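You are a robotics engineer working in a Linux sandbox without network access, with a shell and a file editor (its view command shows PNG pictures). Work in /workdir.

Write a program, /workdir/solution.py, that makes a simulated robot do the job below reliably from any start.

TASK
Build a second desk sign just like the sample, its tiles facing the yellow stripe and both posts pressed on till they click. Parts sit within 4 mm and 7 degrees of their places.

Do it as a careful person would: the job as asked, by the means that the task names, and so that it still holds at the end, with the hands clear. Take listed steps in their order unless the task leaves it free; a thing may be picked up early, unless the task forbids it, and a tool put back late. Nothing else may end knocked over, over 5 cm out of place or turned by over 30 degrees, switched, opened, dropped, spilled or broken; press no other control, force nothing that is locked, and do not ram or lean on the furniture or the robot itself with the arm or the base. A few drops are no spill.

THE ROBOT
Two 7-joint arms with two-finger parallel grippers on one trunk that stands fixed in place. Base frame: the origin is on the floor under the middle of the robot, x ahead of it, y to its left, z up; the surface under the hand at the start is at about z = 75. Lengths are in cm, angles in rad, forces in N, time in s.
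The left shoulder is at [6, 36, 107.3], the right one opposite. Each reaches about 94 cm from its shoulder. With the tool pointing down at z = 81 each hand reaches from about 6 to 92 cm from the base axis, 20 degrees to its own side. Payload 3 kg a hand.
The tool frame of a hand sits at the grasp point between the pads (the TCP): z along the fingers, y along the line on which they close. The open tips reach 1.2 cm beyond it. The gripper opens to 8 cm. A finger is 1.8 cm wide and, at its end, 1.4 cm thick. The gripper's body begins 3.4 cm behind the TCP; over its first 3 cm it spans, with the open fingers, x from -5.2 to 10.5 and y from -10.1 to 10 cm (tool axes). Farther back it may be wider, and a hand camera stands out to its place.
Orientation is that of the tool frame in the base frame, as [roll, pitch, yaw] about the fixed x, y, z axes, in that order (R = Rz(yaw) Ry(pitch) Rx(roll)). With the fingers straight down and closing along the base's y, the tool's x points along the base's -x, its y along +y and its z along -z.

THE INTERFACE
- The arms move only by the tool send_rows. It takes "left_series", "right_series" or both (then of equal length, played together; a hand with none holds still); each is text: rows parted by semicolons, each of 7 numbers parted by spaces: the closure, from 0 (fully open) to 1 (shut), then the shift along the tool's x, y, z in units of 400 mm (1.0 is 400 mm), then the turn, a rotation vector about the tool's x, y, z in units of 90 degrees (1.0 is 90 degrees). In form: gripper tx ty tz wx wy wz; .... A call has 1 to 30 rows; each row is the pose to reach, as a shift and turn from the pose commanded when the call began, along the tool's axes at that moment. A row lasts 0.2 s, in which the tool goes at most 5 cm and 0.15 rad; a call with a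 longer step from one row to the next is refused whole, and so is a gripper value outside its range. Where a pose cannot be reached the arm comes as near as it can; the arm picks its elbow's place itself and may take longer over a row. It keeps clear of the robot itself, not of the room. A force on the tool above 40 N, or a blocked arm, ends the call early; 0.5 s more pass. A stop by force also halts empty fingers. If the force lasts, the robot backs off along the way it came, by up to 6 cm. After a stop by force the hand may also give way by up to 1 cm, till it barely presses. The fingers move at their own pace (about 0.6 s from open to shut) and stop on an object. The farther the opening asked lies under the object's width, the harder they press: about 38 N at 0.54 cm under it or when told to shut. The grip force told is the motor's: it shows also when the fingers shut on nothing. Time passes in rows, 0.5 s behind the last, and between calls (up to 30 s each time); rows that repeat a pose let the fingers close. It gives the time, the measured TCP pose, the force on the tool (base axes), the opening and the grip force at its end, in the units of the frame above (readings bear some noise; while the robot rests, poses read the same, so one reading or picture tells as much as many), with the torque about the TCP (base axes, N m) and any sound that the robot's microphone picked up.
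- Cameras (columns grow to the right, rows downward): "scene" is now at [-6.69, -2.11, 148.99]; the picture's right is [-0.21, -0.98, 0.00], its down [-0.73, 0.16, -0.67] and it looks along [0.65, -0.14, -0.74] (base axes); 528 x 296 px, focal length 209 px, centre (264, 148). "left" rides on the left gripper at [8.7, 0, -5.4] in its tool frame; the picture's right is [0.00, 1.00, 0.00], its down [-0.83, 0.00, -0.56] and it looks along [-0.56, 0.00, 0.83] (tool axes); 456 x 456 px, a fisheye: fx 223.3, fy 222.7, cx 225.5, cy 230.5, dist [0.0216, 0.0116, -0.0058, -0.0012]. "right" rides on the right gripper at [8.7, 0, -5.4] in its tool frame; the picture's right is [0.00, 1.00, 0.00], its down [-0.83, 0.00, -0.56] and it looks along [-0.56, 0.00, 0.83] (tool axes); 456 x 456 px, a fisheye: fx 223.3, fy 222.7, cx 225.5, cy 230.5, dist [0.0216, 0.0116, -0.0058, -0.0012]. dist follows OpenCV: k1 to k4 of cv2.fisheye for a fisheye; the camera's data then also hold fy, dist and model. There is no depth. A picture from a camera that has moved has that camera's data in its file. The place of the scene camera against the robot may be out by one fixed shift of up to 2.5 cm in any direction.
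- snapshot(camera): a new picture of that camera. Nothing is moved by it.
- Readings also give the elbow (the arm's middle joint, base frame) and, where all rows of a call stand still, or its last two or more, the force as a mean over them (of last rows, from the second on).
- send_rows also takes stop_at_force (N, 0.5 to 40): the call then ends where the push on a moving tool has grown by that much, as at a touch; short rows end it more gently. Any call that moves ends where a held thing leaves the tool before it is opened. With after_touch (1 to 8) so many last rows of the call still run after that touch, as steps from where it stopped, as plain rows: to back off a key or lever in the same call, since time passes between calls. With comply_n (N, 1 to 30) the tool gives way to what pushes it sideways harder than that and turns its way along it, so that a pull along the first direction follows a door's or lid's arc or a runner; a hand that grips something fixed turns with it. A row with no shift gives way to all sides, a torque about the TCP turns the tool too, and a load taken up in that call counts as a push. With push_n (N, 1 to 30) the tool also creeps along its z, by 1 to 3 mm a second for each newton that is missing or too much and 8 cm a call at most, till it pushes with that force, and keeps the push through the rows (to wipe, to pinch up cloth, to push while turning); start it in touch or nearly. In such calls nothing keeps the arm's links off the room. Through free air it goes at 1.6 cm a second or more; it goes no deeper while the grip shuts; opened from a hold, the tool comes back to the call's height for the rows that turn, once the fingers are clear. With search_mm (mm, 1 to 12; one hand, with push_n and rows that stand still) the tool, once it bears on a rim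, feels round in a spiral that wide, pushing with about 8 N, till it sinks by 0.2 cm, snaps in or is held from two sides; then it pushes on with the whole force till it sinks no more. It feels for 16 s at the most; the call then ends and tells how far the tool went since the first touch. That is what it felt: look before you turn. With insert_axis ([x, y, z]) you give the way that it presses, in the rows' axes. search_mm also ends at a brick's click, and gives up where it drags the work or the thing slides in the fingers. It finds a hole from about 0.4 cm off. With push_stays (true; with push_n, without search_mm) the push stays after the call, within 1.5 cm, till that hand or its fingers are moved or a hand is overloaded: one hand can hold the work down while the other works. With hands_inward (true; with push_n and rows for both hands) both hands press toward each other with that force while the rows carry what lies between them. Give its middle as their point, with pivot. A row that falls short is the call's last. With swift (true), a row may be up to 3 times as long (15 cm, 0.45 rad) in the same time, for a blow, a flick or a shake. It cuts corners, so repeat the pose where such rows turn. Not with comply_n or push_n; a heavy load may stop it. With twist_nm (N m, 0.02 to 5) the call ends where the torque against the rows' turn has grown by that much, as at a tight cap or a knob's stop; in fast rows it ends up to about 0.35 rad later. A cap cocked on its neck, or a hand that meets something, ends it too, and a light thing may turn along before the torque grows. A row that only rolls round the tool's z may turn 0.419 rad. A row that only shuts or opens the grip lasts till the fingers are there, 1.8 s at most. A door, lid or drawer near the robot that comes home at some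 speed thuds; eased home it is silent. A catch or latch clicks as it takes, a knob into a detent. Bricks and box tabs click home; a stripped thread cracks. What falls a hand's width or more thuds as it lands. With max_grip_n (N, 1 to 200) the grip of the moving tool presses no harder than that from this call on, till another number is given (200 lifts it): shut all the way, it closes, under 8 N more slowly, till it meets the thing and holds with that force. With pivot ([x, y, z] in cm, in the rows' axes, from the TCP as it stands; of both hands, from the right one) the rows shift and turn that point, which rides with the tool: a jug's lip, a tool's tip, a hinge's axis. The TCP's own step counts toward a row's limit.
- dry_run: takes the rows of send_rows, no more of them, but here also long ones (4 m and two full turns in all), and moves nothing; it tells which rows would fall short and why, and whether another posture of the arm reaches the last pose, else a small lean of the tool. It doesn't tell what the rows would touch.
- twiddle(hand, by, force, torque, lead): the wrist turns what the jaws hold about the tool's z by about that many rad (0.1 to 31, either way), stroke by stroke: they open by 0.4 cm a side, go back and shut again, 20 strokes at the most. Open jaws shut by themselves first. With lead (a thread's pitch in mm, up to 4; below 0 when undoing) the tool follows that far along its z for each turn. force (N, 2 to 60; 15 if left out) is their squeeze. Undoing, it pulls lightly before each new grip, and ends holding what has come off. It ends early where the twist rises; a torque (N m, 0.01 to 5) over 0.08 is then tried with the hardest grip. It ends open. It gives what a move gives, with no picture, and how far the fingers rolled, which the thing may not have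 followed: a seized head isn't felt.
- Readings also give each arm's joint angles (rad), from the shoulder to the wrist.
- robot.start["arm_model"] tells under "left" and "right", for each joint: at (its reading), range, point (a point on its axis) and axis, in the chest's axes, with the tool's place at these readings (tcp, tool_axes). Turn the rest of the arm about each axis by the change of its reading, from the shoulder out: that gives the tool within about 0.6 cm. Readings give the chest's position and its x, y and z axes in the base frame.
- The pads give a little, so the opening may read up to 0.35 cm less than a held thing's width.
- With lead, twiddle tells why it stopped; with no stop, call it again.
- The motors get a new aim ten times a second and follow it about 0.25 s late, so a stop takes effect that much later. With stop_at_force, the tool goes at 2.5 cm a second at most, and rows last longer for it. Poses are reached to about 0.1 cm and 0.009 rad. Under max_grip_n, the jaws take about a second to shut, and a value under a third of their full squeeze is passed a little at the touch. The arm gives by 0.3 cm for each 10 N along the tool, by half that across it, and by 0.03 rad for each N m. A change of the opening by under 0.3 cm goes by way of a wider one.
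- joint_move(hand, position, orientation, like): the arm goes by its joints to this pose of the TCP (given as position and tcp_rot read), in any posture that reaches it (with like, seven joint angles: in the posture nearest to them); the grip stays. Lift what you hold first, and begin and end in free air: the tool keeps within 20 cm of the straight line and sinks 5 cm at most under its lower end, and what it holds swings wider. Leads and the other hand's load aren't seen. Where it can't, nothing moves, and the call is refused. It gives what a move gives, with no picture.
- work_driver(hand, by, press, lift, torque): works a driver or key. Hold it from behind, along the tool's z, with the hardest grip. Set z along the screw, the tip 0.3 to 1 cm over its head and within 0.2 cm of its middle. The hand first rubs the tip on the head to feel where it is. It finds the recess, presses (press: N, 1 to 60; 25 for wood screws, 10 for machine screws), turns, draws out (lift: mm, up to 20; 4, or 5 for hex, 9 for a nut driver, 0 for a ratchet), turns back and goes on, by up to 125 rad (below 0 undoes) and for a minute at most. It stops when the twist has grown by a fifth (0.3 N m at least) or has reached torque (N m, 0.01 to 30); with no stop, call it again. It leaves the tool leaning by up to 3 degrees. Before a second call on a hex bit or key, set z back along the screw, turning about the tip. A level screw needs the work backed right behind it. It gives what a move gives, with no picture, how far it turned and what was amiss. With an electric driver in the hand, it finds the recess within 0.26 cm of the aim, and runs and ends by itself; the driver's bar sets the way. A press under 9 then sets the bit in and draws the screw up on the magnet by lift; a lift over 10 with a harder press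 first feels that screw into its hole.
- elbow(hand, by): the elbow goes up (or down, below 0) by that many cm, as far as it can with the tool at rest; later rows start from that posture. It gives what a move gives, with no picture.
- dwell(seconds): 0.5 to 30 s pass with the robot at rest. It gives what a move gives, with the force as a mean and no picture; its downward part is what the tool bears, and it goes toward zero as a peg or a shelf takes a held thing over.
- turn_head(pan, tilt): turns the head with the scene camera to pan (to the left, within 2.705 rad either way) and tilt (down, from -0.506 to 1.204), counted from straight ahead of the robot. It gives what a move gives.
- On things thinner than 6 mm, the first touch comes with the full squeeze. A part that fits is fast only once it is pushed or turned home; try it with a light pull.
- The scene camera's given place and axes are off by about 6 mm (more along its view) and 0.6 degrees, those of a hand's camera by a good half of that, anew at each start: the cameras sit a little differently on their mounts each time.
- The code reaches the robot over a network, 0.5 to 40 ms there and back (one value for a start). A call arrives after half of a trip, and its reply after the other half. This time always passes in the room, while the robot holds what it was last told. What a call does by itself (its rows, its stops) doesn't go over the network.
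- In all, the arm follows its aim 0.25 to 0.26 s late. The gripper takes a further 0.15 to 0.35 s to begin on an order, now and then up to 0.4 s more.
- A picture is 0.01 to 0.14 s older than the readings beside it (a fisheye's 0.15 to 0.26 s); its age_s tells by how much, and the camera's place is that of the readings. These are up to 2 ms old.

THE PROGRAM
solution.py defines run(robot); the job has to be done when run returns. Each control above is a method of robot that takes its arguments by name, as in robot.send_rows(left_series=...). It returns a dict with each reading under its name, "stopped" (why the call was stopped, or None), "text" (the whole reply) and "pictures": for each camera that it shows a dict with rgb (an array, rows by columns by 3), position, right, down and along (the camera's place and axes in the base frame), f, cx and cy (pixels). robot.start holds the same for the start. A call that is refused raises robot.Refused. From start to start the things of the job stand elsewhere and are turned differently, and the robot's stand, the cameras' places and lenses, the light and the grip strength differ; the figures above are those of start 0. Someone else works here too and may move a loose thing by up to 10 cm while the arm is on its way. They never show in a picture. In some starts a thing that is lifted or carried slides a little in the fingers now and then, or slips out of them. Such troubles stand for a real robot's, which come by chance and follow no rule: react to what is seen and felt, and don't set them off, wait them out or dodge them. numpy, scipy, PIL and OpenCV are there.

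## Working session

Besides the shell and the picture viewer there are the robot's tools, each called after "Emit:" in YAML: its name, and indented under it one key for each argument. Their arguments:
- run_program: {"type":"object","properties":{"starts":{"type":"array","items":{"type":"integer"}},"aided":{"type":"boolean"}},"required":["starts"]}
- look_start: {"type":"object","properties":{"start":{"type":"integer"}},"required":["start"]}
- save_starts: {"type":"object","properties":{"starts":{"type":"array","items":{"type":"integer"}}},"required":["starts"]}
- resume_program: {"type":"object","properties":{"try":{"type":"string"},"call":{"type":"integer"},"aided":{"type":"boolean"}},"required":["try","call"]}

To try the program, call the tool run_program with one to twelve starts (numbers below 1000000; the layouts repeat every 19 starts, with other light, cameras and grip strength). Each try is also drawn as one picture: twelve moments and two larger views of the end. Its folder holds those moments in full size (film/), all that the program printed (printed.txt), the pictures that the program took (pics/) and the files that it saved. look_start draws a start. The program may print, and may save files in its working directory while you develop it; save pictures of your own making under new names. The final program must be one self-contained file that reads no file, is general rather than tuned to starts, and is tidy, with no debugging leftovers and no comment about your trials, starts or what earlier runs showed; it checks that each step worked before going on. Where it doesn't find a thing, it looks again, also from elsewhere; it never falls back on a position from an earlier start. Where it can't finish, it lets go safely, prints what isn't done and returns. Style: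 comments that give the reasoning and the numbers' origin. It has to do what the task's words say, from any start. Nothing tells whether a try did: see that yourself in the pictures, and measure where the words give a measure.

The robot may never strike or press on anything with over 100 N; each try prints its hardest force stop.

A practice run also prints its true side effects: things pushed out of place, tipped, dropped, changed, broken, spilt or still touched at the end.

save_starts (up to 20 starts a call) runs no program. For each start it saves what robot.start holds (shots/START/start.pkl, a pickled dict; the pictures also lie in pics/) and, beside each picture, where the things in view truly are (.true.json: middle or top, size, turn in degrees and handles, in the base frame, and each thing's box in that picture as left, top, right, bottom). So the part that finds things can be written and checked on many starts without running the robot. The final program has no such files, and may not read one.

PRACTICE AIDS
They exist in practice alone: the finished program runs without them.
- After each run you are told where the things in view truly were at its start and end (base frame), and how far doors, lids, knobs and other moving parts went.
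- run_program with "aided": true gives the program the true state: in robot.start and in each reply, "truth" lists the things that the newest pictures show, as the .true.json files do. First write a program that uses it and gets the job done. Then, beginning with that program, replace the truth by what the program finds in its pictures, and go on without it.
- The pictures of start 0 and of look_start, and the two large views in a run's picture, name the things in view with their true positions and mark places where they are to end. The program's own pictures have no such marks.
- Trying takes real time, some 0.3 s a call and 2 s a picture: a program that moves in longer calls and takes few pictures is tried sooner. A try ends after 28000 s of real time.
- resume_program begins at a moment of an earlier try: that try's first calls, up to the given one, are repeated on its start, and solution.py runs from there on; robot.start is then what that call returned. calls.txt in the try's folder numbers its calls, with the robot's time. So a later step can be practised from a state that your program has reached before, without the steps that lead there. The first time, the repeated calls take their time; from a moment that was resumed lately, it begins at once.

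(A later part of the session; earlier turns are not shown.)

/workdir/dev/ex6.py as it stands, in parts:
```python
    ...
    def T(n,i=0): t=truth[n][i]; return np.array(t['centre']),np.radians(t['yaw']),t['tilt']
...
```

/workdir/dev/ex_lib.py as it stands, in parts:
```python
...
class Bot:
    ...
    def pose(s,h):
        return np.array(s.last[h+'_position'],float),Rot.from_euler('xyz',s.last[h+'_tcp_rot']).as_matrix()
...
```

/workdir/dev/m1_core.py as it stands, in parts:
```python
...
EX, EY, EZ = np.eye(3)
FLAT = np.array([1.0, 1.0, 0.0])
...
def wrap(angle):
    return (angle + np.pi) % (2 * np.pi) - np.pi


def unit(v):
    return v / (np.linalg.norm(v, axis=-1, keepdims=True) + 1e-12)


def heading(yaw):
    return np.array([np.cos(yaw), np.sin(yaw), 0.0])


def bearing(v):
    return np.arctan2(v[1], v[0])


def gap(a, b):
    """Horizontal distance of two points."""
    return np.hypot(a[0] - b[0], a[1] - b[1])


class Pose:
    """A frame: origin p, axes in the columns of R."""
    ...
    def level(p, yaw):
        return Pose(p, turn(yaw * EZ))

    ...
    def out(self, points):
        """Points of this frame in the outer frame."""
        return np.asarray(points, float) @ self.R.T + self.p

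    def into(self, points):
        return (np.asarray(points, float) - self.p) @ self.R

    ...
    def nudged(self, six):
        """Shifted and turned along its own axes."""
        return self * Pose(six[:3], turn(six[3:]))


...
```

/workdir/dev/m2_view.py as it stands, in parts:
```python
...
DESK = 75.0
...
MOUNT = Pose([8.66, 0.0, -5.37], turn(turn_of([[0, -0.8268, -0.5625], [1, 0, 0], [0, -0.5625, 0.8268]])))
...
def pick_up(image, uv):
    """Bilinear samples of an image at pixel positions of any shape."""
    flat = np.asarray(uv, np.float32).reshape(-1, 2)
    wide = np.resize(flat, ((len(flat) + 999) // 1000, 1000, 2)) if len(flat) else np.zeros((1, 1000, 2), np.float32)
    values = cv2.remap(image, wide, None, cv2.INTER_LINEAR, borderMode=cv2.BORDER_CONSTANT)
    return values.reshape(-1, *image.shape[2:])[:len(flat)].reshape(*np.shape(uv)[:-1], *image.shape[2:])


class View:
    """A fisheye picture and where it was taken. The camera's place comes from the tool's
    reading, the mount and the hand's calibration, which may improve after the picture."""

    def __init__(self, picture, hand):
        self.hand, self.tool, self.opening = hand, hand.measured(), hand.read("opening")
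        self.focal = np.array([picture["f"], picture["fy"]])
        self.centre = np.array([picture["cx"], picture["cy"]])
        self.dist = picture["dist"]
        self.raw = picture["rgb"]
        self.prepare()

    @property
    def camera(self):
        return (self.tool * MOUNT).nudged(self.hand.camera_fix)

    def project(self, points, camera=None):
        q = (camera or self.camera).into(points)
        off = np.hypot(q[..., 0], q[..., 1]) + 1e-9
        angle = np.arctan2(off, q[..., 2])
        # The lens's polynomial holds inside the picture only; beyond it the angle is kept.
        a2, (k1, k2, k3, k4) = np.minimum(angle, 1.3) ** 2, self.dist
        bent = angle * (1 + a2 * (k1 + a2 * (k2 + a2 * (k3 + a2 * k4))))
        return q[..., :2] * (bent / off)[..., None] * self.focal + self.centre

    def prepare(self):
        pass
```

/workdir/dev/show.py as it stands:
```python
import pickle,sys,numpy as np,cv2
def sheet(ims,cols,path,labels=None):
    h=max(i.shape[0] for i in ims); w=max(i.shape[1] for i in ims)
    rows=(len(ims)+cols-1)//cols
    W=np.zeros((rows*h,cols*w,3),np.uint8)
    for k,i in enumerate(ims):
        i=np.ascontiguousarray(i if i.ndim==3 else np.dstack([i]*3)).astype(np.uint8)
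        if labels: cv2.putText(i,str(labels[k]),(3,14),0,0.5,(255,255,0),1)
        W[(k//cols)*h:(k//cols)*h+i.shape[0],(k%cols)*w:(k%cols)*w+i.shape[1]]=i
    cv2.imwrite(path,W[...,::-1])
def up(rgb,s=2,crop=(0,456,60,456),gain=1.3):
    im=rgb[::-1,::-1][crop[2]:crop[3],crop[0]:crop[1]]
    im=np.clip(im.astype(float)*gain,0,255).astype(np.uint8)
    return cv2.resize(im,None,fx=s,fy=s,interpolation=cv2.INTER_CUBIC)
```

```bash
cd /workdir
cat > /tmp/a.py <<'E'
import pickle,numpy as np,sys
from scipy.spatial.transform import Rotation as Rot
np.set_printoptions(precision=2,suppress=True,linewidth=200)
import glob
for d in sorted(glob.glob('runs/01[012]_*')):
    tr=pickle.load(open(d+'/track.pkl','rb')); rd=None; rows=[]; bad=False
    for k,st,r in tr:
        if 'time_s' in r: rd=r
        if not st.startswith('hold ') and not st=='free': continue
        if st.startswith('hold '): held=st[5:]
        else: continue
        h='left' if 'tile' in held else 'right'
        P=[t for t in r.get('truth',[]) if t['name']==held]
        if P:
            p=np.array(rd[h+'_position']); R=Rot.from_euler('xyz',rd[h+'_tcp_rot']).as_matrix(); t=min(P,key=lambda t:np.linalg.norm(t['centre']-p))
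            rel=(t['centre']-p)@R; exp={'t':1.4,'s':-.1}.get('t' if 'tile' in held else 's' if 'post' in held else 'r',.7)
            odd=abs(rel[2]-exp)>.4 or t['tilt']>2 and 'rail' not in held or abs(rel[0])>.4
            if odd and k=='send_rows' or odd and not rows: rows.append((k,held,rd['time_s'],rel,t['tilt'],p[2],rd[h+'_opening'],rd[h+'_finger_force'],(r.get('stopped') or '')[:150]))
    if rows:
        print(d)
        for r in rows[:9]: print('  ',*r)
E
python3 /tmp/a.py
```

```text
runs/010_start19
   send_rows number four tile 99.3 [-8.74  1.56 10.87] 90 88.02 0.01 27.0 stopped in row 11 (left hand): the held thing left the tool; the commanded pose is now the measured one
runs/012_start33
   send_rows number two tile 75.5 [0.06 0.01 3.29] 4 87.99 0.69 39.5 
   send_rows number two tile 78.2 [ 0.1  -0.01  3.24] 4 87.94 0.69 38.3 
   send_rows number two tile 80.9 [0.01 0.   3.59] 4 88.09 0.69 39.0 
   send_rows number two tile 82.2 [0.02 0.   3.59] 4 82.99 0.69 38.7 
   send_rows number two tile 83.3 [0.   0.02 3.52] 4 82.72 0.69 38.7 stopped in row 3 (left hand): the force on the tool changed by as much as was asked; the commanded pose now lies on the row's line, as far along as th
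   send_rows sign post 219.4 [-1.18  0.91 11.92] 82 88.02 0.0 27.6 stopped in row 14 (right hand): the held thing left the tool; the commanded pose is now the measured one
runs/012_start35
   send_rows number eight tile 120.9 [-11.91  -0.76  11.96] 79 88.04 0.0 30.3 stopped in row 12 (left hand): the held thing left the tool; the commanded pose is now the measured one
```

```bash
cd /workdir
cat > dev/data.py <<'E'
import pickle,sys,glob,time,os
sys.path.insert(0,'/workdir/dev')
from show import *
def src(*mods): return ''.join(open(f).read() for m in mods for f in glob.glob('/workdir/dev/m%d_*.py'%m))
RUNS={}
for d in sorted(glob.glob('/workdir/runs/01[012]_start*')):
    n=int(d.split('start')[1])
    if n!=19: RUNS[n%19]=d
START=pickle.load(open('/workdir/shots/0/start.pkl','rb'))
LENS={k:START['pictures']['left'][k] for k in('f','fy','cx','cy','dist')}
class FakeHand:
    def __init__(s,name): s.name=name; s.camera_fix=np.zeros(6)
    def measured(s): return s.pose
    def read(s,k): return s.opening
def load(G,k,tags=None):
    log=pickle.load(open((RUNS[k] if isinstance(k,int) else k)+'/log.pkl','rb')); H={n:FakeHand(n) for n in('left','right')}; V=[]
    for l in log:
        if tags and not any(l['tag'].startswith(t) for t in tags): continue
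        h=H[l['hand']]; h.pose=G['Pose'](*l['tool']); h.opening=l['opening']
        v=G['View'](dict(LENS,rgb=l['raw']),h); v.tag=l['tag']; v.truth=l['truth']; V.append(v)
    return V,H
np.set_printoptions(precision=2,suppress=True,linewidth=180)
E
cat > /tmp/b.py <<'E'
exec(open('/workdir/dev/data.py').read())
ims=[];lab=[]
for k in range(19):
    L=pickle.load(open(RUNS[k]+'/log.pkl','rb')); l=L[0]; ims.append(up(l['raw'],.8,crop=(0,456,60,400),gain=1)); lab.append(k)
sheet(ims,5,'/tmp/s.png',lab)
E
python3 /tmp/b.py
```

```text
(no output)
```

View /tmp/s.png

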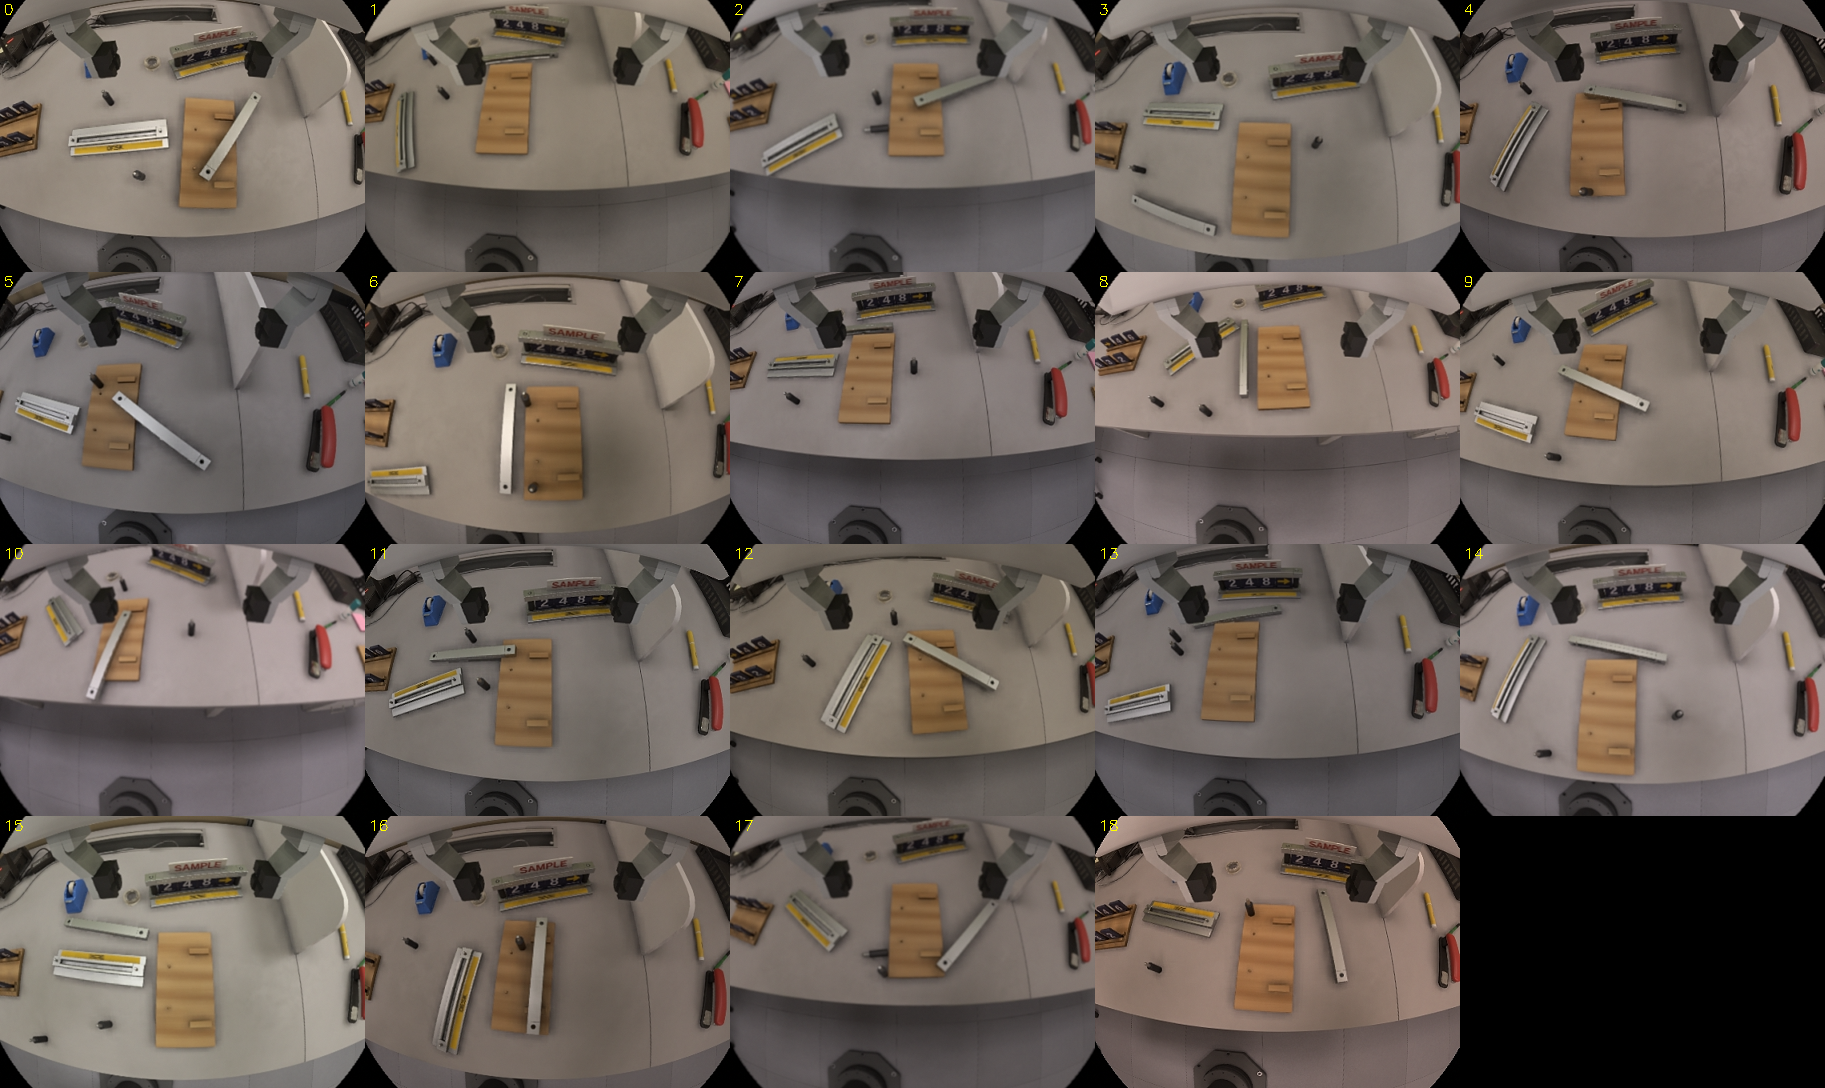

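```bash
cd /workdir; cat > /tmp/b.py <<'E'
exec(open('/workdir/dev/data.py').read()); exec(src(1,2))
ims=[];lab=[]
for k in (5,17):
    V,H=load(globals(),k,['survey']); ty=V[-1].truth['clear tape roll'][0]['centre']; print(ty,V[-1].truth['sample sign'][0])
    for v in (V[0],V[2],V[3]):
        x=np.arange(55,115,.2); z=np.arange(110,72,-.2); P=np.stack(np.broadcast_arrays(x[None],ty[1]-37.0,z[:,None]),-1)
        im=np.clip(pick_up(v.raw,v.project(P))*1.5,0,255); im=cv2.resize(im,None,fx=2,fy=2); im[::50,::4]=(255,0,0); im[::4,::50]=(255,0,0); ims.append(im); lab.append(k)
sheet(ims,3,'/tmp/s.png',lab)
E
python3 /tmp/b.py
```

```text
[80.1, -2.2, 75.6] {'name': 'sample sign', 'centre': [83.0, -19.7, 80.2], 'size': [22.4, 6.4, 10.4], 'yaw': -117.0, 'tilt': 0, 'foot_top_z': [75.0, 85.4]}
[90.1, -17.2, 75.6] {'name': 'sample sign', 'centre': [93.1, -35.0, 80.2], 'size': [22.4, 6.4, 10.4], 'yaw': -69.0, 'tilt': 0, 'foot_top_z': [75.0, 85.4]}
```

View /tmp/s.png

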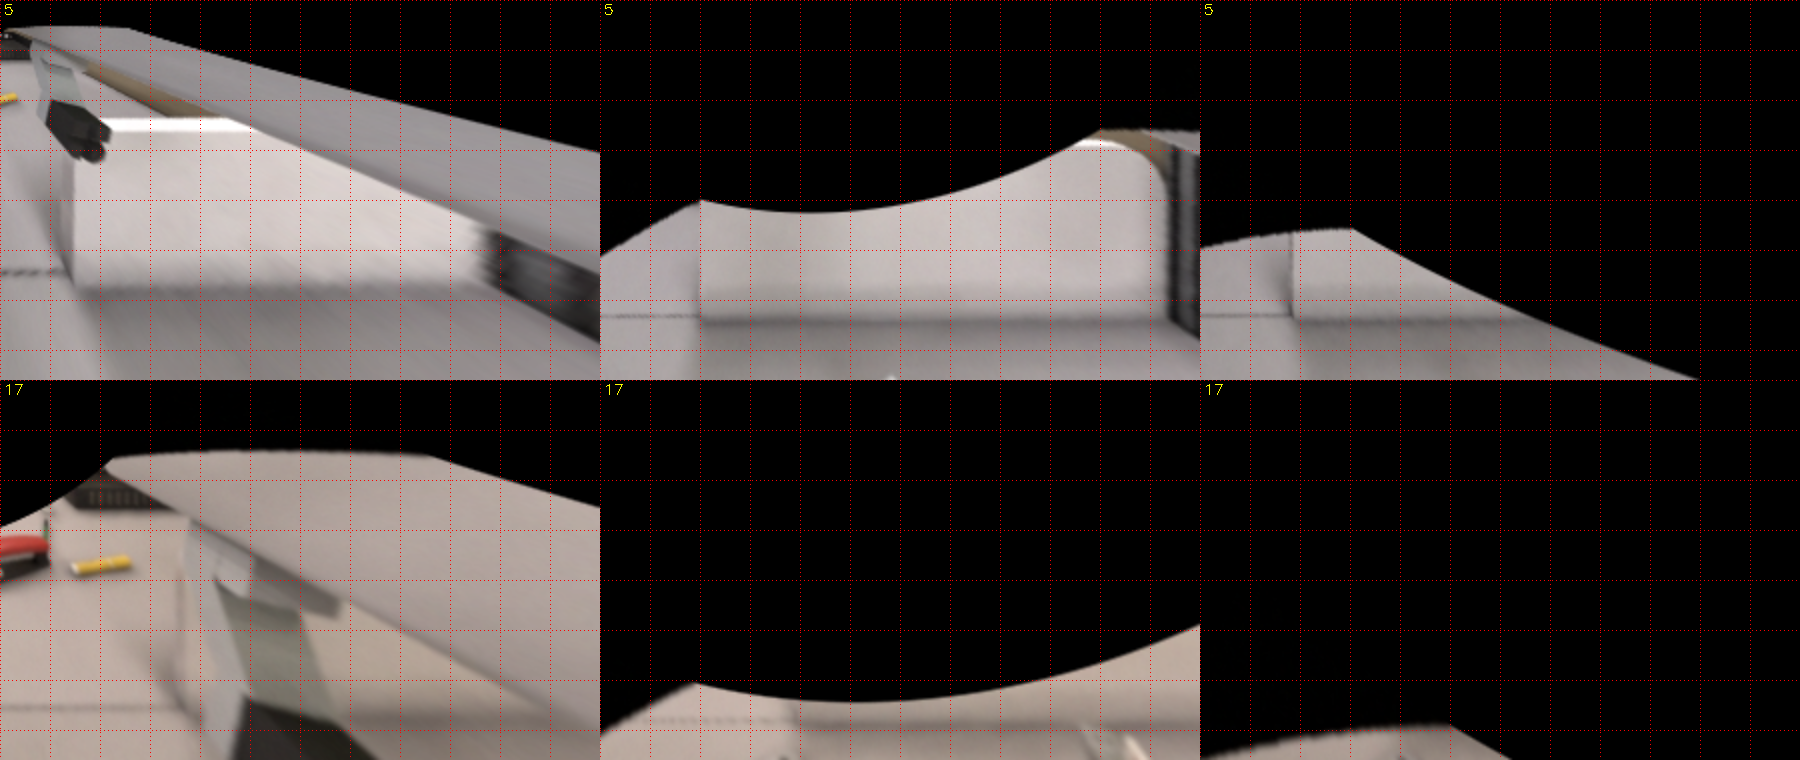

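```bash
cd /workdir
cat > /tmp/b.py <<'E'
exec(open('/workdir/dev/data.py').read()); exec(src(1,2))
V,H=load(globals(),15); ims=[];lab=[]
for t in ('survey','post','over number two tile','held post','held number two tile','held rail'):
    v=[v for v in V if v.tag==t][-1]; im=cv2.resize(np.clip(v.raw[170:400]*1.3,0,255).astype(np.uint8),None,fx=2,fy=2); im[::40,::4]=(255,0,0); im[::4,::40]=(255,0,0); ims.append(im); lab.append(f'{t} {v.opening} rows170-400 grid20')
sheet(ims,2,'/tmp/s.png',lab)
E
python3 /tmp/b.py
```

```text
(no output)
```

View /tmp/s.png

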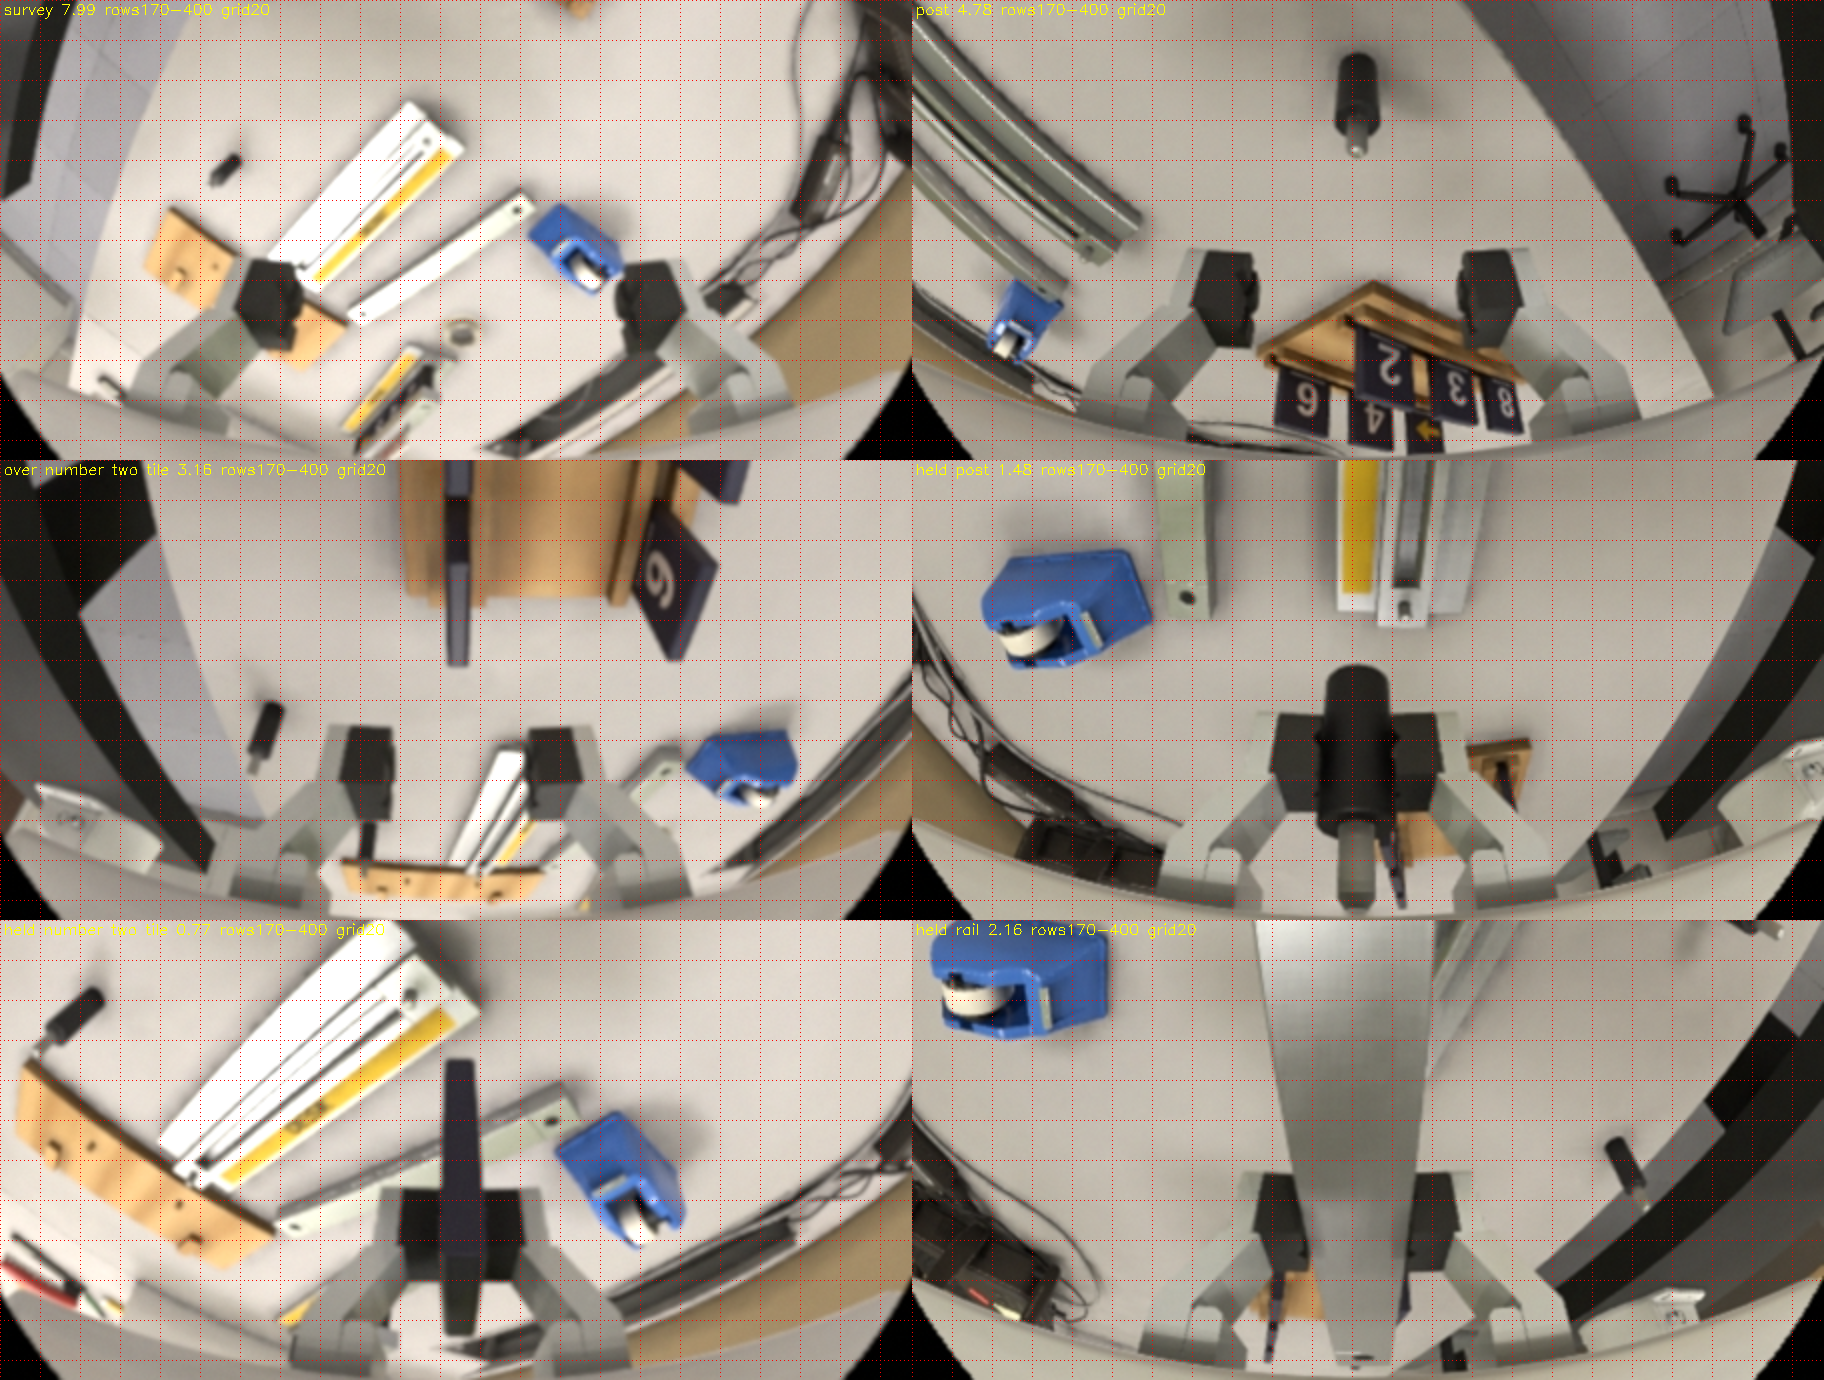

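```bash
cd /workdir; python3 - <<'E'
s=open('dev/m2_view.py').read()
s=s[:s.index('class View:')]+'''class View:
    """A fisheye picture and where it was taken. The camera's place comes from the tool's
    reading, the mount and the hand's calibration, which may improve after the picture."""

    def __init__(self, picture, hand):
        self.hand, self.tool = hand, hand.measured()
        self.focal = np.array([picture["f"], picture["fy"]])
        self.centre = np.array([picture["cx"], picture["cy"]])
        self.dist = picture["dist"]

        # The hand's own body and fingers, as they show in its pictures (a fingertip moves
        # 10 px for each cm of opening), and the dark corners of the fisheye.
        row, column = np.indices(picture["rgb"].shape[:2])
        aside, tips = np.abs(column - self.centre[0]), 10 * hand.read("opening")
        fingers = (row > 286) & (aside > tips - 14) & (aside < tips + 50 + np.maximum(0, row - 315))
        free = ~fingers & (row < 378 - aside ** 2 / 1100) & (np.hypot(aside, row - self.centre[1]) < 248)
        self.free = cv2.erode(np.pad(free[1:-1, 1:-1], 1).astype(np.float32), np.ones((3, 3)))

        # Colours count relative to the grey desk, which undoes brightness and colour cast.
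        # It makes up most of the grey pixels below the camera, and the floor is darker.
        rgb = cv2.GaussianBlur(picture["rgb"].astype(np.float32), (0, 0), 0.7)
        eye = self.camera.p
        around = eye * FLAT + DESK * EZ + (eye[2] - DESK) * np.mgrid[-1:1:40j, -1:1:40j, 0:1].reshape(3, -1).T
        uv = self.project(around)
        seen = pick_up(rgb, uv[self.sees(uv)])
        grey = seen[seen.min(1) >= 0.7 * seen.max(1)]
        grey = grey if len(grey) > 50 else rgb[free]
        desk = grey[np.argsort(grey.sum(1))[len(grey) * 5 // 10:len(grey) * 8 // 10]].mean(0)
        self.rgb = rgb / np.maximum(desk, 1)

    @property
    def camera(self):
        return (self.tool * MOUNT).nudged(self.hand.camera_fix)

    def project(self, points, camera=None):
        q = (camera or self.camera).into(points)
        off = np.hypot(q[..., 0], q[..., 1]) + 1e-9
        angle = np.arctan2(off, q[..., 2])
        # The lens's polynomial holds inside the picture only; beyond it the angle is kept.
        a2, (k1, k2, k3, k4) = np.minimum(angle, 1.3) ** 2, self.dist
        bent = angle * (1 + a2 * (k1 + a2 * (k2 + a2 * (k3 + a2 * k4))))
        return q[..., :2] * (bent / off)[..., None] * self.focal + self.centre

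    def sees(self, uv):
        return pick_up(self.free, uv) > 0.99
'''
open('dev/m2_view.py','w').write(s)
E
cat >> dev/data.py <<'E'
def TP(v,name,i=0):
    t=v.truth[name][i]; return Pose.level(t['centre'],np.radians(t['yaw']))
E
cat > /tmp/b.py <<'E'
exec(open('/workdir/dev/data.py').read()); exec(src(1,2))
S={}
def add(n,v,P):
    uv=v.project(P); ok=v.sees(uv)
    if ok.mean()>.5: S.setdefault(n,[]).append(np.median(pick_up(v.rgb,uv[ok]),0))
for k in range(19):
    V,H=load(globals(),k,['survey','cal','holder','rail','sample']); T=V[-1]
    for v in V:
        near=lambda p:gap(v.camera.p,p.p)<30
        f=TP(T,'sign foot'); x=np.r_[np.linspace(-9,-4,9),np.linspace(4,9,9)]
        if near(f): add('stripe',v,f.out(np.c_[x,x*0-2.2,x*0-.5])); add('flange',v,f.out(np.c_[x,x*0+2.2,x*0-.5]))
        f=TP(T,'post holder')
        if near(f): add('wood',v,f.out(np.c_[x*.4,x,x*0+.2]))
        f=TP(T,'top rail')
        if near(f): add('rail',v,f.out(np.c_[x,x*0,x*0+.5]))
        f=TP(T,'number three tile')
        if near(f): add('tile',v,f.out(np.c_[x*.2,x*0,x*0+2.]))
        for i,t in enumerate(V[7].truth['sign post']):
            f=TP(V[7],'sign post',i)
            if near(f) and t['tilt']<5: add('post',v,f.out(np.c_[x*0,x*0,x*.1-.9]))
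        f=TP(T,'tape dispenser') if 'tape dispenser' in T.truth else None
        if f and near(f): add('disp',v,f.out(np.c_[x*.1,x*0-3,x*0-1]))
for n,a in S.items():
    a=np.array(a); R,G,B=a.T; print(n,len(a))
    for m,q in (('R',R),('G',G),('B',B),('B/R',B/R),('B/G',B/G),('G-B',G-B)): print('   ',m,np.percentile(q,[1,5,50,95,99]),end='')
    print()
E
python3 /tmp/b.py
```

```text
stripe 282
    R [0.93 0.99 1.16 1.32 1.38]    G [0.77 0.82 0.99 1.15 1.21]    B [0.2  0.22 0.3  0.62 1.04]    B/R [0.18 0.2  0.25 0.54 0.89]    B/G [0.22 0.24 0.3  0.6  0.9 ]    G-B [0.12 0.42 0.67 0.78 0.83]
flange 279
    R [0.75 0.82 1.08 1.37 1.46]    G [0.78 0.84 1.12 1.43 1.51]    B [0.73 0.82 1.14 1.47 1.56]    B/R [0.95 0.98 1.06 1.08 1.09]    B/G [0.91 0.94 1.02 1.04 1.05]    G-B [-0.07 -0.06 -0.03  0.06  0.08]
wood 179
    R [0.65 0.79 1.03 1.14 1.25]    G [0.53 0.65 0.83 0.96 1.08]    B [0.38 0.45 0.58 0.68 0.99]    B/R [0.52 0.54 0.56 0.61 0.91]    B/G [0.65 0.67 0.7  0.74 0.95]    G-B [0.06 0.14 0.25 0.29 0.3 ]
rail 172
    R [0.64 0.82 1.1  1.41 1.57]    G [0.65 0.84 1.15 1.48 1.63]    B [0.62 0.8  1.14 1.51 1.64]    B/R [0.92 0.96 1.04 1.08 1.09]    B/G [0.89 0.92 1.   1.04 1.04]    G-B [-0.06 -0.05 -0.    0.07  0.11]
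post 421
    R [0.14 0.17 0.22 0.43 0.6 ]    G [0.13 0.16 0.21 0.41 0.57]    B [0.1  0.13 0.21 0.39 0.53]    B/R [0.55 0.63 0.96 1.02 1.04]    B/G [0.67 0.75 0.99 1.03 1.05]    G-B [-0.01 -0.01  0.    0.04  0.07]
disp 129
    R [0.26 0.27 0.31 0.4  0.94]    G [0.39 0.42 0.5  0.58 1.07]    B [0.66 0.72 0.86 1.   1.31]    B/R [1.33 2.2  2.76 3.07 3.12]    B/G [1.18 1.58 1.75 1.81 1.82]    G-B [-0.45 -0.43 -0.37 -0.28 -0.17]
tile 127
    R [0.17 0.21 0.34 0.52 0.64]    G [0.16 0.2  0.33 0.49 0.57]    B [0.2  0.25 0.4  0.55 0.62]    B/R [0.64 0.81 1.19 1.31 1.36]    B/G [0.8  0.95 1.2  1.39 1.42]    G-B [-0.1  -0.09 -0.07  0.02  0.07]
```

```bash
cd /workdir; python3 - <<'E'
s=open('dev/m2_view.py').read()
s=s.replace('''        self.rgb = rgb / np.maximum(desk, 1)
''','''        self.rgb = rgb / np.maximum(desk, 1)
        red, green, blue = (self.rgb[..., i].copy() for i in range(3))
        # Each of these is high inside the things that it is named for.
        self.shades = {"yellow": np.minimum(red, 1.15 * green) - blue, "dark": 1 - red, "metal": green}
''')
s+='''
    def sample(self, image, points):
        """An image's values where the points show, and which of the points are in sight."""
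        uv = self.project(points)
        return pick_up(image, uv), self.sees(uv)


def mean_over(views, image_of, points, least=1):
    """The mean of what the views show at the points; NaN where too few of them see a point."""
    total, count = 0, 0
    for view in views:
        values, seen = view.sample(image_of(view), points)
        total, count = total + values * seen, count + seen
    return np.where(count >= least, total / np.maximum(count, 1), np.nan)


class Plan:
    """A level grid over a part of the desk."""

    def __init__(self, low, high, cell):
        self.low, self.cell = np.array(low[:2], float), cell
        self.xy = np.stack(np.meshgrid(*(np.arange(low[i], high[i], cell) for i in (0, 1)), indexing="ij"), -1)
        self.shape = self.xy.shape[:2]

    def at(self, z):
        return np.dstack([self.xy, np.full(self.shape, z)])

    def cells(self, points):
        index = np.rint((np.asarray(points)[..., :2] - self.low) / self.cell).astype(int)
        return tuple(np.clip(index[..., i], 0, self.shape[i] - 1) for i in (0, 1))


# All that the two arms can work on, and a hand's width more.
WORK_LOW, WORK_HIGH = (28, -62), (108, 60)


# --------------------------------------------------------------------------
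# Fitting a part's outline to pictures
# --------------------------------------------------------------------------

class Outline:
    """Edges of a part as one eye sees them: points along each, running clockwise in the
    picture round the part. `shade` names the picture in which they show."""

    def __init__(self, shade, lines, spacing=0.4):
        self.shade = shade
        self.points, self.along, self.line = [], [], []
        for i, (a, b) in enumerate(np.array(lines, float)):
            n = max(1, round(np.linalg.norm(b - a) / spacing))
            self.points += [a + (b - a) * (k + 0.5) / n for k in range(n)]
            self.along += [unit(b - a)] * n
            self.line += [i] * n
        self.points, self.along, self.line = np.array(self.points), np.array(self.along), np.array(self.line)


def loop(points):
    return list(zip(points, np.roll(points, -1, axis=0)))


def ring(centre, radius, n=16):
    """A level circle, clockwise from above."""
    return np.array([centre + radius * heading(-2 * np.pi * k / n) for k in range(n)])


def silhouette(vertices, eye):
    """The rim of a convex body around the origin."""
    ahead = unit(-eye)
    right = unit(np.cross(ahead, EZ if abs(ahead[2]) < 0.9 else EX))
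    rays = vertices - eye
    flat = np.c_[rays @ right, rays @ np.cross(ahead, right)] / np.maximum(rays @ ahead, 0.1)[:, None]
    return loop(vertices[cv2.convexHull(flat.astype(np.float32), returnPoints=False).ravel()])


# The least rise of a shade from pixel to pixel that counts as an edge: well above the
# grain, and a quarter of what the blurriest camera shows at such an edge.
EDGE = {"yellow": 0.05, "dark": 0.04, "metal": 0.02}


def find_edges(view, pose, outline, reach):
    """Look across an outline, `reach` px to either side, for the edge in the picture.
    Returns the normals, the edges' places along them, their offsets and their weights."""
    uv = view.project(pose.out(outline.points))
    run = unit(view.project(pose.out(outline.points + 0.02 * outline.along)) - uv)
    normal = np.c_[run[:, 1], -run[:, 0]]
    steps = np.arange(-reach - 1, reach + 1.1, 0.5)
    values = pick_up(view.shades[outline.shade], uv[:, None] + steps[:, None] * normal[:, None])
    fall, steps = values[:, :-2] - values[:, 2:], steps[1:-1]
    if outline.shade == "metal":
        # Metal mirrors the room and may be lighter or darker than what lies behind it.
        fall = np.abs(fall)
    left, middle, right = fall[:, :-2], fall[:, 1:-1], fall[:, 2:]
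    peaks = (middle >= left) & (middle > right) & (middle > EDGE[outline.shade])
    merit = peaks * np.sqrt(np.abs(middle)) / (1 + (steps[1:-1] / reach) ** 2)
    best = np.arange(len(uv)), merit.argmax(1)
    offset = steps[1:-1][best[1]] + 0.25 * (right - left)[best] / np.maximum((2 * middle - left - right)[best], 1e-6)
    seen = view.sees(uv + reach * normal) & view.sees(uv - reach * normal)
    weight = seen * peaks[best] * np.minimum(1, middle[best] / (3 * EDGE[outline.shade]))
    offset = np.where(weight > 0, offset, reach)
    return normal, (uv * normal).sum(1) + offset, np.where(seen, offset, np.nan), weight


def fit(views, pose, outlines, freedom, reaches=(6, 4, 2.5, 1.5), hand=None):
    """Move a pose till the part's outlines lie on the edges in all views. `freedom` holds the
    expected errors along and about the part's axes. With a hand, its camera is fitted too."""
    scale = np.r_[freedom, [] if hand is None else [0.5] * 3 + [0.008] * 3]
    x = np.r_[np.zeros(6), [] if hand is None else hand.camera_fix]
    moving = np.flatnonzero(scale)

    def places(x, found):
        at = pose.nudged(x[:6])
        return np.concatenate([(view.project(at.out(points), (view.tool * MOUNT).nudged(x[6:]) if view.hand is hand
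                                             else camera) * normal).sum(1) for view, camera, points, normal in found])

    for reach in reaches:
        at, found, targets, weights = pose.nudged(x[:6]), [], [], []
        for view in views:
            for outline in outlines(at.into(view.camera.p)):
                normal, target, _, weight = find_edges(view, at, outline, reach)
                found.append((view, view.camera, outline.points, normal))
                targets.append(target)
                weights.append(weight)
        targets, weights = np.concatenate(targets), np.concatenate(weights)
        start = places(x, found)
        J = np.array([places(x + 0.01 * scale[i] * np.eye(len(x))[i], found) - start for i in moving]).T / 0.01
        step = np.zeros(len(moving))
        for softness in (1.0, 0.5, 0.3, 0.25):
            # Edges far from the rest belong to something else and lose their say.
            say = weights / (1 + ((targets - start - J @ step) / (softness * reach)) ** 2) ** 2
            step = np.linalg.solve((J.T * say) @ J + np.eye(len(moving)),
                                   (J.T * say) @ (targets - start) - x[moving] / scale[moving])
        x[moving] += step * scale[moving]
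        if hand is not None:
            hand.camera_fix = x[6:].copy()
    return pose.nudged(x[:6])


def support(views, pose, outlines):
    """The share of the visible outline that lies within a pixel of an edge."""
    offsets = np.concatenate([find_edges(view, pose, outline, 2.0)[2]
                              for view in views for outline in outlines(pose.into(view.camera.p))])
    seen = ~np.isnan(offsets)
    return np.sum(np.abs(offsets[seen]) < 1.0) / max(seen.sum(), 20)
'''
open('dev/m2_view.py','w').write(s)
E
cat > dev/m4_find.py <<'E'


# --------------------------------------------------------------------------
# The foot. Its frame lies on the desk under its middle: x along the slot, to the right
# for one who reads the sign, and y away from the stripe.
# --------------------------------------------------------------------------

STRIPE = np.array([0.0, -2.2, 1.0])
STUD_X = 9.9
LEVEL_FREEDOM = np.array([2.0, 2.0, 0.0, 0.0, 0.0, 0.1])


def stripe_outlines(eye):
    lines = loop(STRIPE + np.array([[-9.98, 0.68, 0], [9.98, 0.68, 0], [9.98, -0.68, 0], [-9.98, -0.68, 0]]))
    # From behind, the ridge hides the stripe's inner edge. The short ends get more points.
    hidden = eye[1] > -1.2 + 0.2 * (eye[2] - 2)
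    return [Outline("yellow", lines[2:3] if hidden else lines[::2], 0.6), Outline("yellow", lines[1::2], 0.25)]


def slot_outlines(eye):
    return [Outline("metal", [([-8.5, y, 2], [8.5, y, 2]) for y in (-0.65, 0.65, 1.2)]
                    + [([-10, 3.2, 1], [10, 3.2, 1])], 1.0)]


def find_stripes(views):
    """Poses of the feet whose yellow stripes (20 x 1.4 cm) show at nearly full length."""
    plan, guesses = Plan(WORK_LOW, WORK_HIGH, 0.2), []
    for view in views:
        # The stripe's yellow is about 0.85, that of wood 0.4.
        yellow, seen = view.sample(view.shades["yellow"], plan.at(DESK + 1))
        blobs = cv2.morphologyEx((seen & (yellow > 0.55)).astype(np.uint8), cv2.MORPH_CLOSE, np.ones((7, 7)))
        labels, _ = ndimage.label(blobs)
        for i, window in enumerate(ndimage.find_objects(labels)):
            xy = plan.xy[window][labels[window] == i + 1]
            way = np.linalg.svd(xy - xy.mean(0), full_matrices=False)[2][0]
            along = xy @ way
            if 16 < np.ptp(along) < 23 and len(xy) * plan.cell ** 2 < 2.5 * np.ptp(along):
                middle = xy.mean(0) + way * ((along.min() + along.max()) / 2 - along.mean())
                guesses.append((abs(np.ptp(along) - 20) + gap(view.camera.p, middle) / 20, middle, bearing(way)))
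    feet = []
    for _, middle, yaw in sorted(guesses, key=lambda guess: guess[0]):
        if all(gap(foot.out(STRIPE), middle) > 4 for foot in feet):
            sides = [Pose.level([*middle, DESK + 1], y) * Pose(-STRIPE) for y in (yaw, yaw + np.pi)]
            feet.append(max(sides, key=lambda foot: ridge_evidence(views, foot)))
    return feet


def ridge_evidence(views, foot):
    """How much lengthwise pattern there is where this pose has the ridge, its slot and any
    tiles; on the stripe's other side there is plain desk."""
    x, y = np.meshgrid(np.arange(-8.5, 9), np.arange(-0.9, 1.6, 0.1), indexing="ij")
    points, evidence = foot.out(np.dstack([x, y, 0 * x + 2])), []
    for view in views:
        values, seen = view.sample(view.shades["metal"], points)
        if seen.all(1).sum() > 6 and gap(view.camera.p, foot.p) < 32:
            across = np.median(values[seen.all(1)], axis=0)
            evidence.append(min(np.abs(np.diff(across)).sum(), 1.0) + 2 * max(0, 0.6 - across.mean()))
    return np.mean(evidence or [0])


def tiles_stand_in(views, foot):
    """How dark the four tile places of a foot look (0 for desk, 0.7 for tiles)."""
    x, z = np.meshgrid(np.arange(-8.5, 9), [2.8, 4.0, 5.2])
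    points = foot.out(np.dstack([x, 0 * x, z]))
    facing = [view for view in views if abs(unit(foot.into(view.camera.p))[1]) > 0.35]
    return np.nanmean(np.r_[mean_over(facing or views, lambda view: view.shades["dark"], points).ravel(), 0])
E
cat > /tmp/b.py <<'E'
exec(open('/workdir/dev/data.py').read()); exec(src(1,2,4))
cal={}
for k in range(19):
    V,H=load(globals(),k); T=V[-1]; t0=time.time()
    F=find_stripes(V[:8]); tf=TP(V[7],'sign foot'); 
    d=[tiles_stand_in(V[:8],f) for f in F]
    out=[]
    for f,dd in zip(F,d):
        t=tf if dd<.3 else TP(T,'sample sign'); out.append(f'{dd:.2f} {t.into(f.p)[:2]} {np.degrees(wrap(f.yaw-t.yaw)):.1f} ev {ridge_evidence(V[:8],f):.2f}/{ridge_evidence(V[:8],f*Pose(STRIPE)*Pose.level([0,0,0],np.pi)*Pose(-STRIPE)):.2f}')
    print(k,' | '.join(out),'%.1fs'%(time.time()-t0),end='  ')
    f=F[int(np.argmin(d))]; t0=time.time()
    for h in H.values():
        W=[v for v in V if v.hand is h and v.tag in('cal','survey') and gap(v.camera.p,f.p)<28]
        g=fit(W,f,stripe_outlines,LEVEL_FREEDOM,(14,10,7,5,3,2,1.5),hand=h)
        print('\n     ',h.name,len(W),tf.into(g.p)[:2],'%.1f'%np.degrees(wrap(g.yaw-tf.yaw)),h.camera_fix[:3],np.degrees(h.camera_fix[3:]),'%.2f'%support(W,g,stripe_outlines),end='')
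    print(' %.1fs'%(time.time()-t0)); cal[k]={n:h.camera_fix for n,h in H.items()}
pickle.dump(cal,open('dev/cal.pkl','wb'))
E
python3 /tmp/b.py
```

```text
0 0.02 [-0.41  0.22] -0.0 ev 1.00/0.16 0.2s  
      left 6 [-0.01  0.04] -0.0 [ 0.06 -0.16 -0.62] [0.08 0.09 0.28] 1.00
      right 8 [0.01 0.04] -0.1 [-0.06 -0.32 -0.03] [ 0.23 -0.21  0.14] 1.00 0.1s
1  0.1s  Traceback (most recent call last):
  File "/tmp/b.py", line 11, in <module>
    f=F[int(np.argmin(d))]; t0=time.time()
            ~~~~~~~~~^^^
    return _wrapfunc(a, 'argmin', axis=axis, out=out, **kwds)
    return _wrapit(obj, method, *args, **kwds)
    result = getattr(arr, method)(*args, **kwds)
ValueError: attempt to get argmin of an empty sequence
```

```bash
cd /workdir
cat > /tmp/c.py <<'E'
exec(open('/workdir/dev/data.py').read()); exec(src(1,2,4))
ims=[]
for k,I in ((0,(0,1,2)),(1,(1,2,6))):
    V,H=load(globals(),k,['survey'])
    for i in I:
        v=V[i]; pl=Plan((45,-55),(105,25),.2); y,s=v.sample(v.shades['yellow'],pl.at(76)); c,_=v.sample(v.rgb,pl.at(76))
        ims+= [np.clip(c*150*s[...,None],0,255)[::-1,::-1],np.dstack([np.clip(y*255,0,255),(y>.55)*255,s*60])[::-1,::-1]]
sheet(ims,4,'/tmp/s.png')
E
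python3 /tmp/c.py
```

```text
(no output)
```

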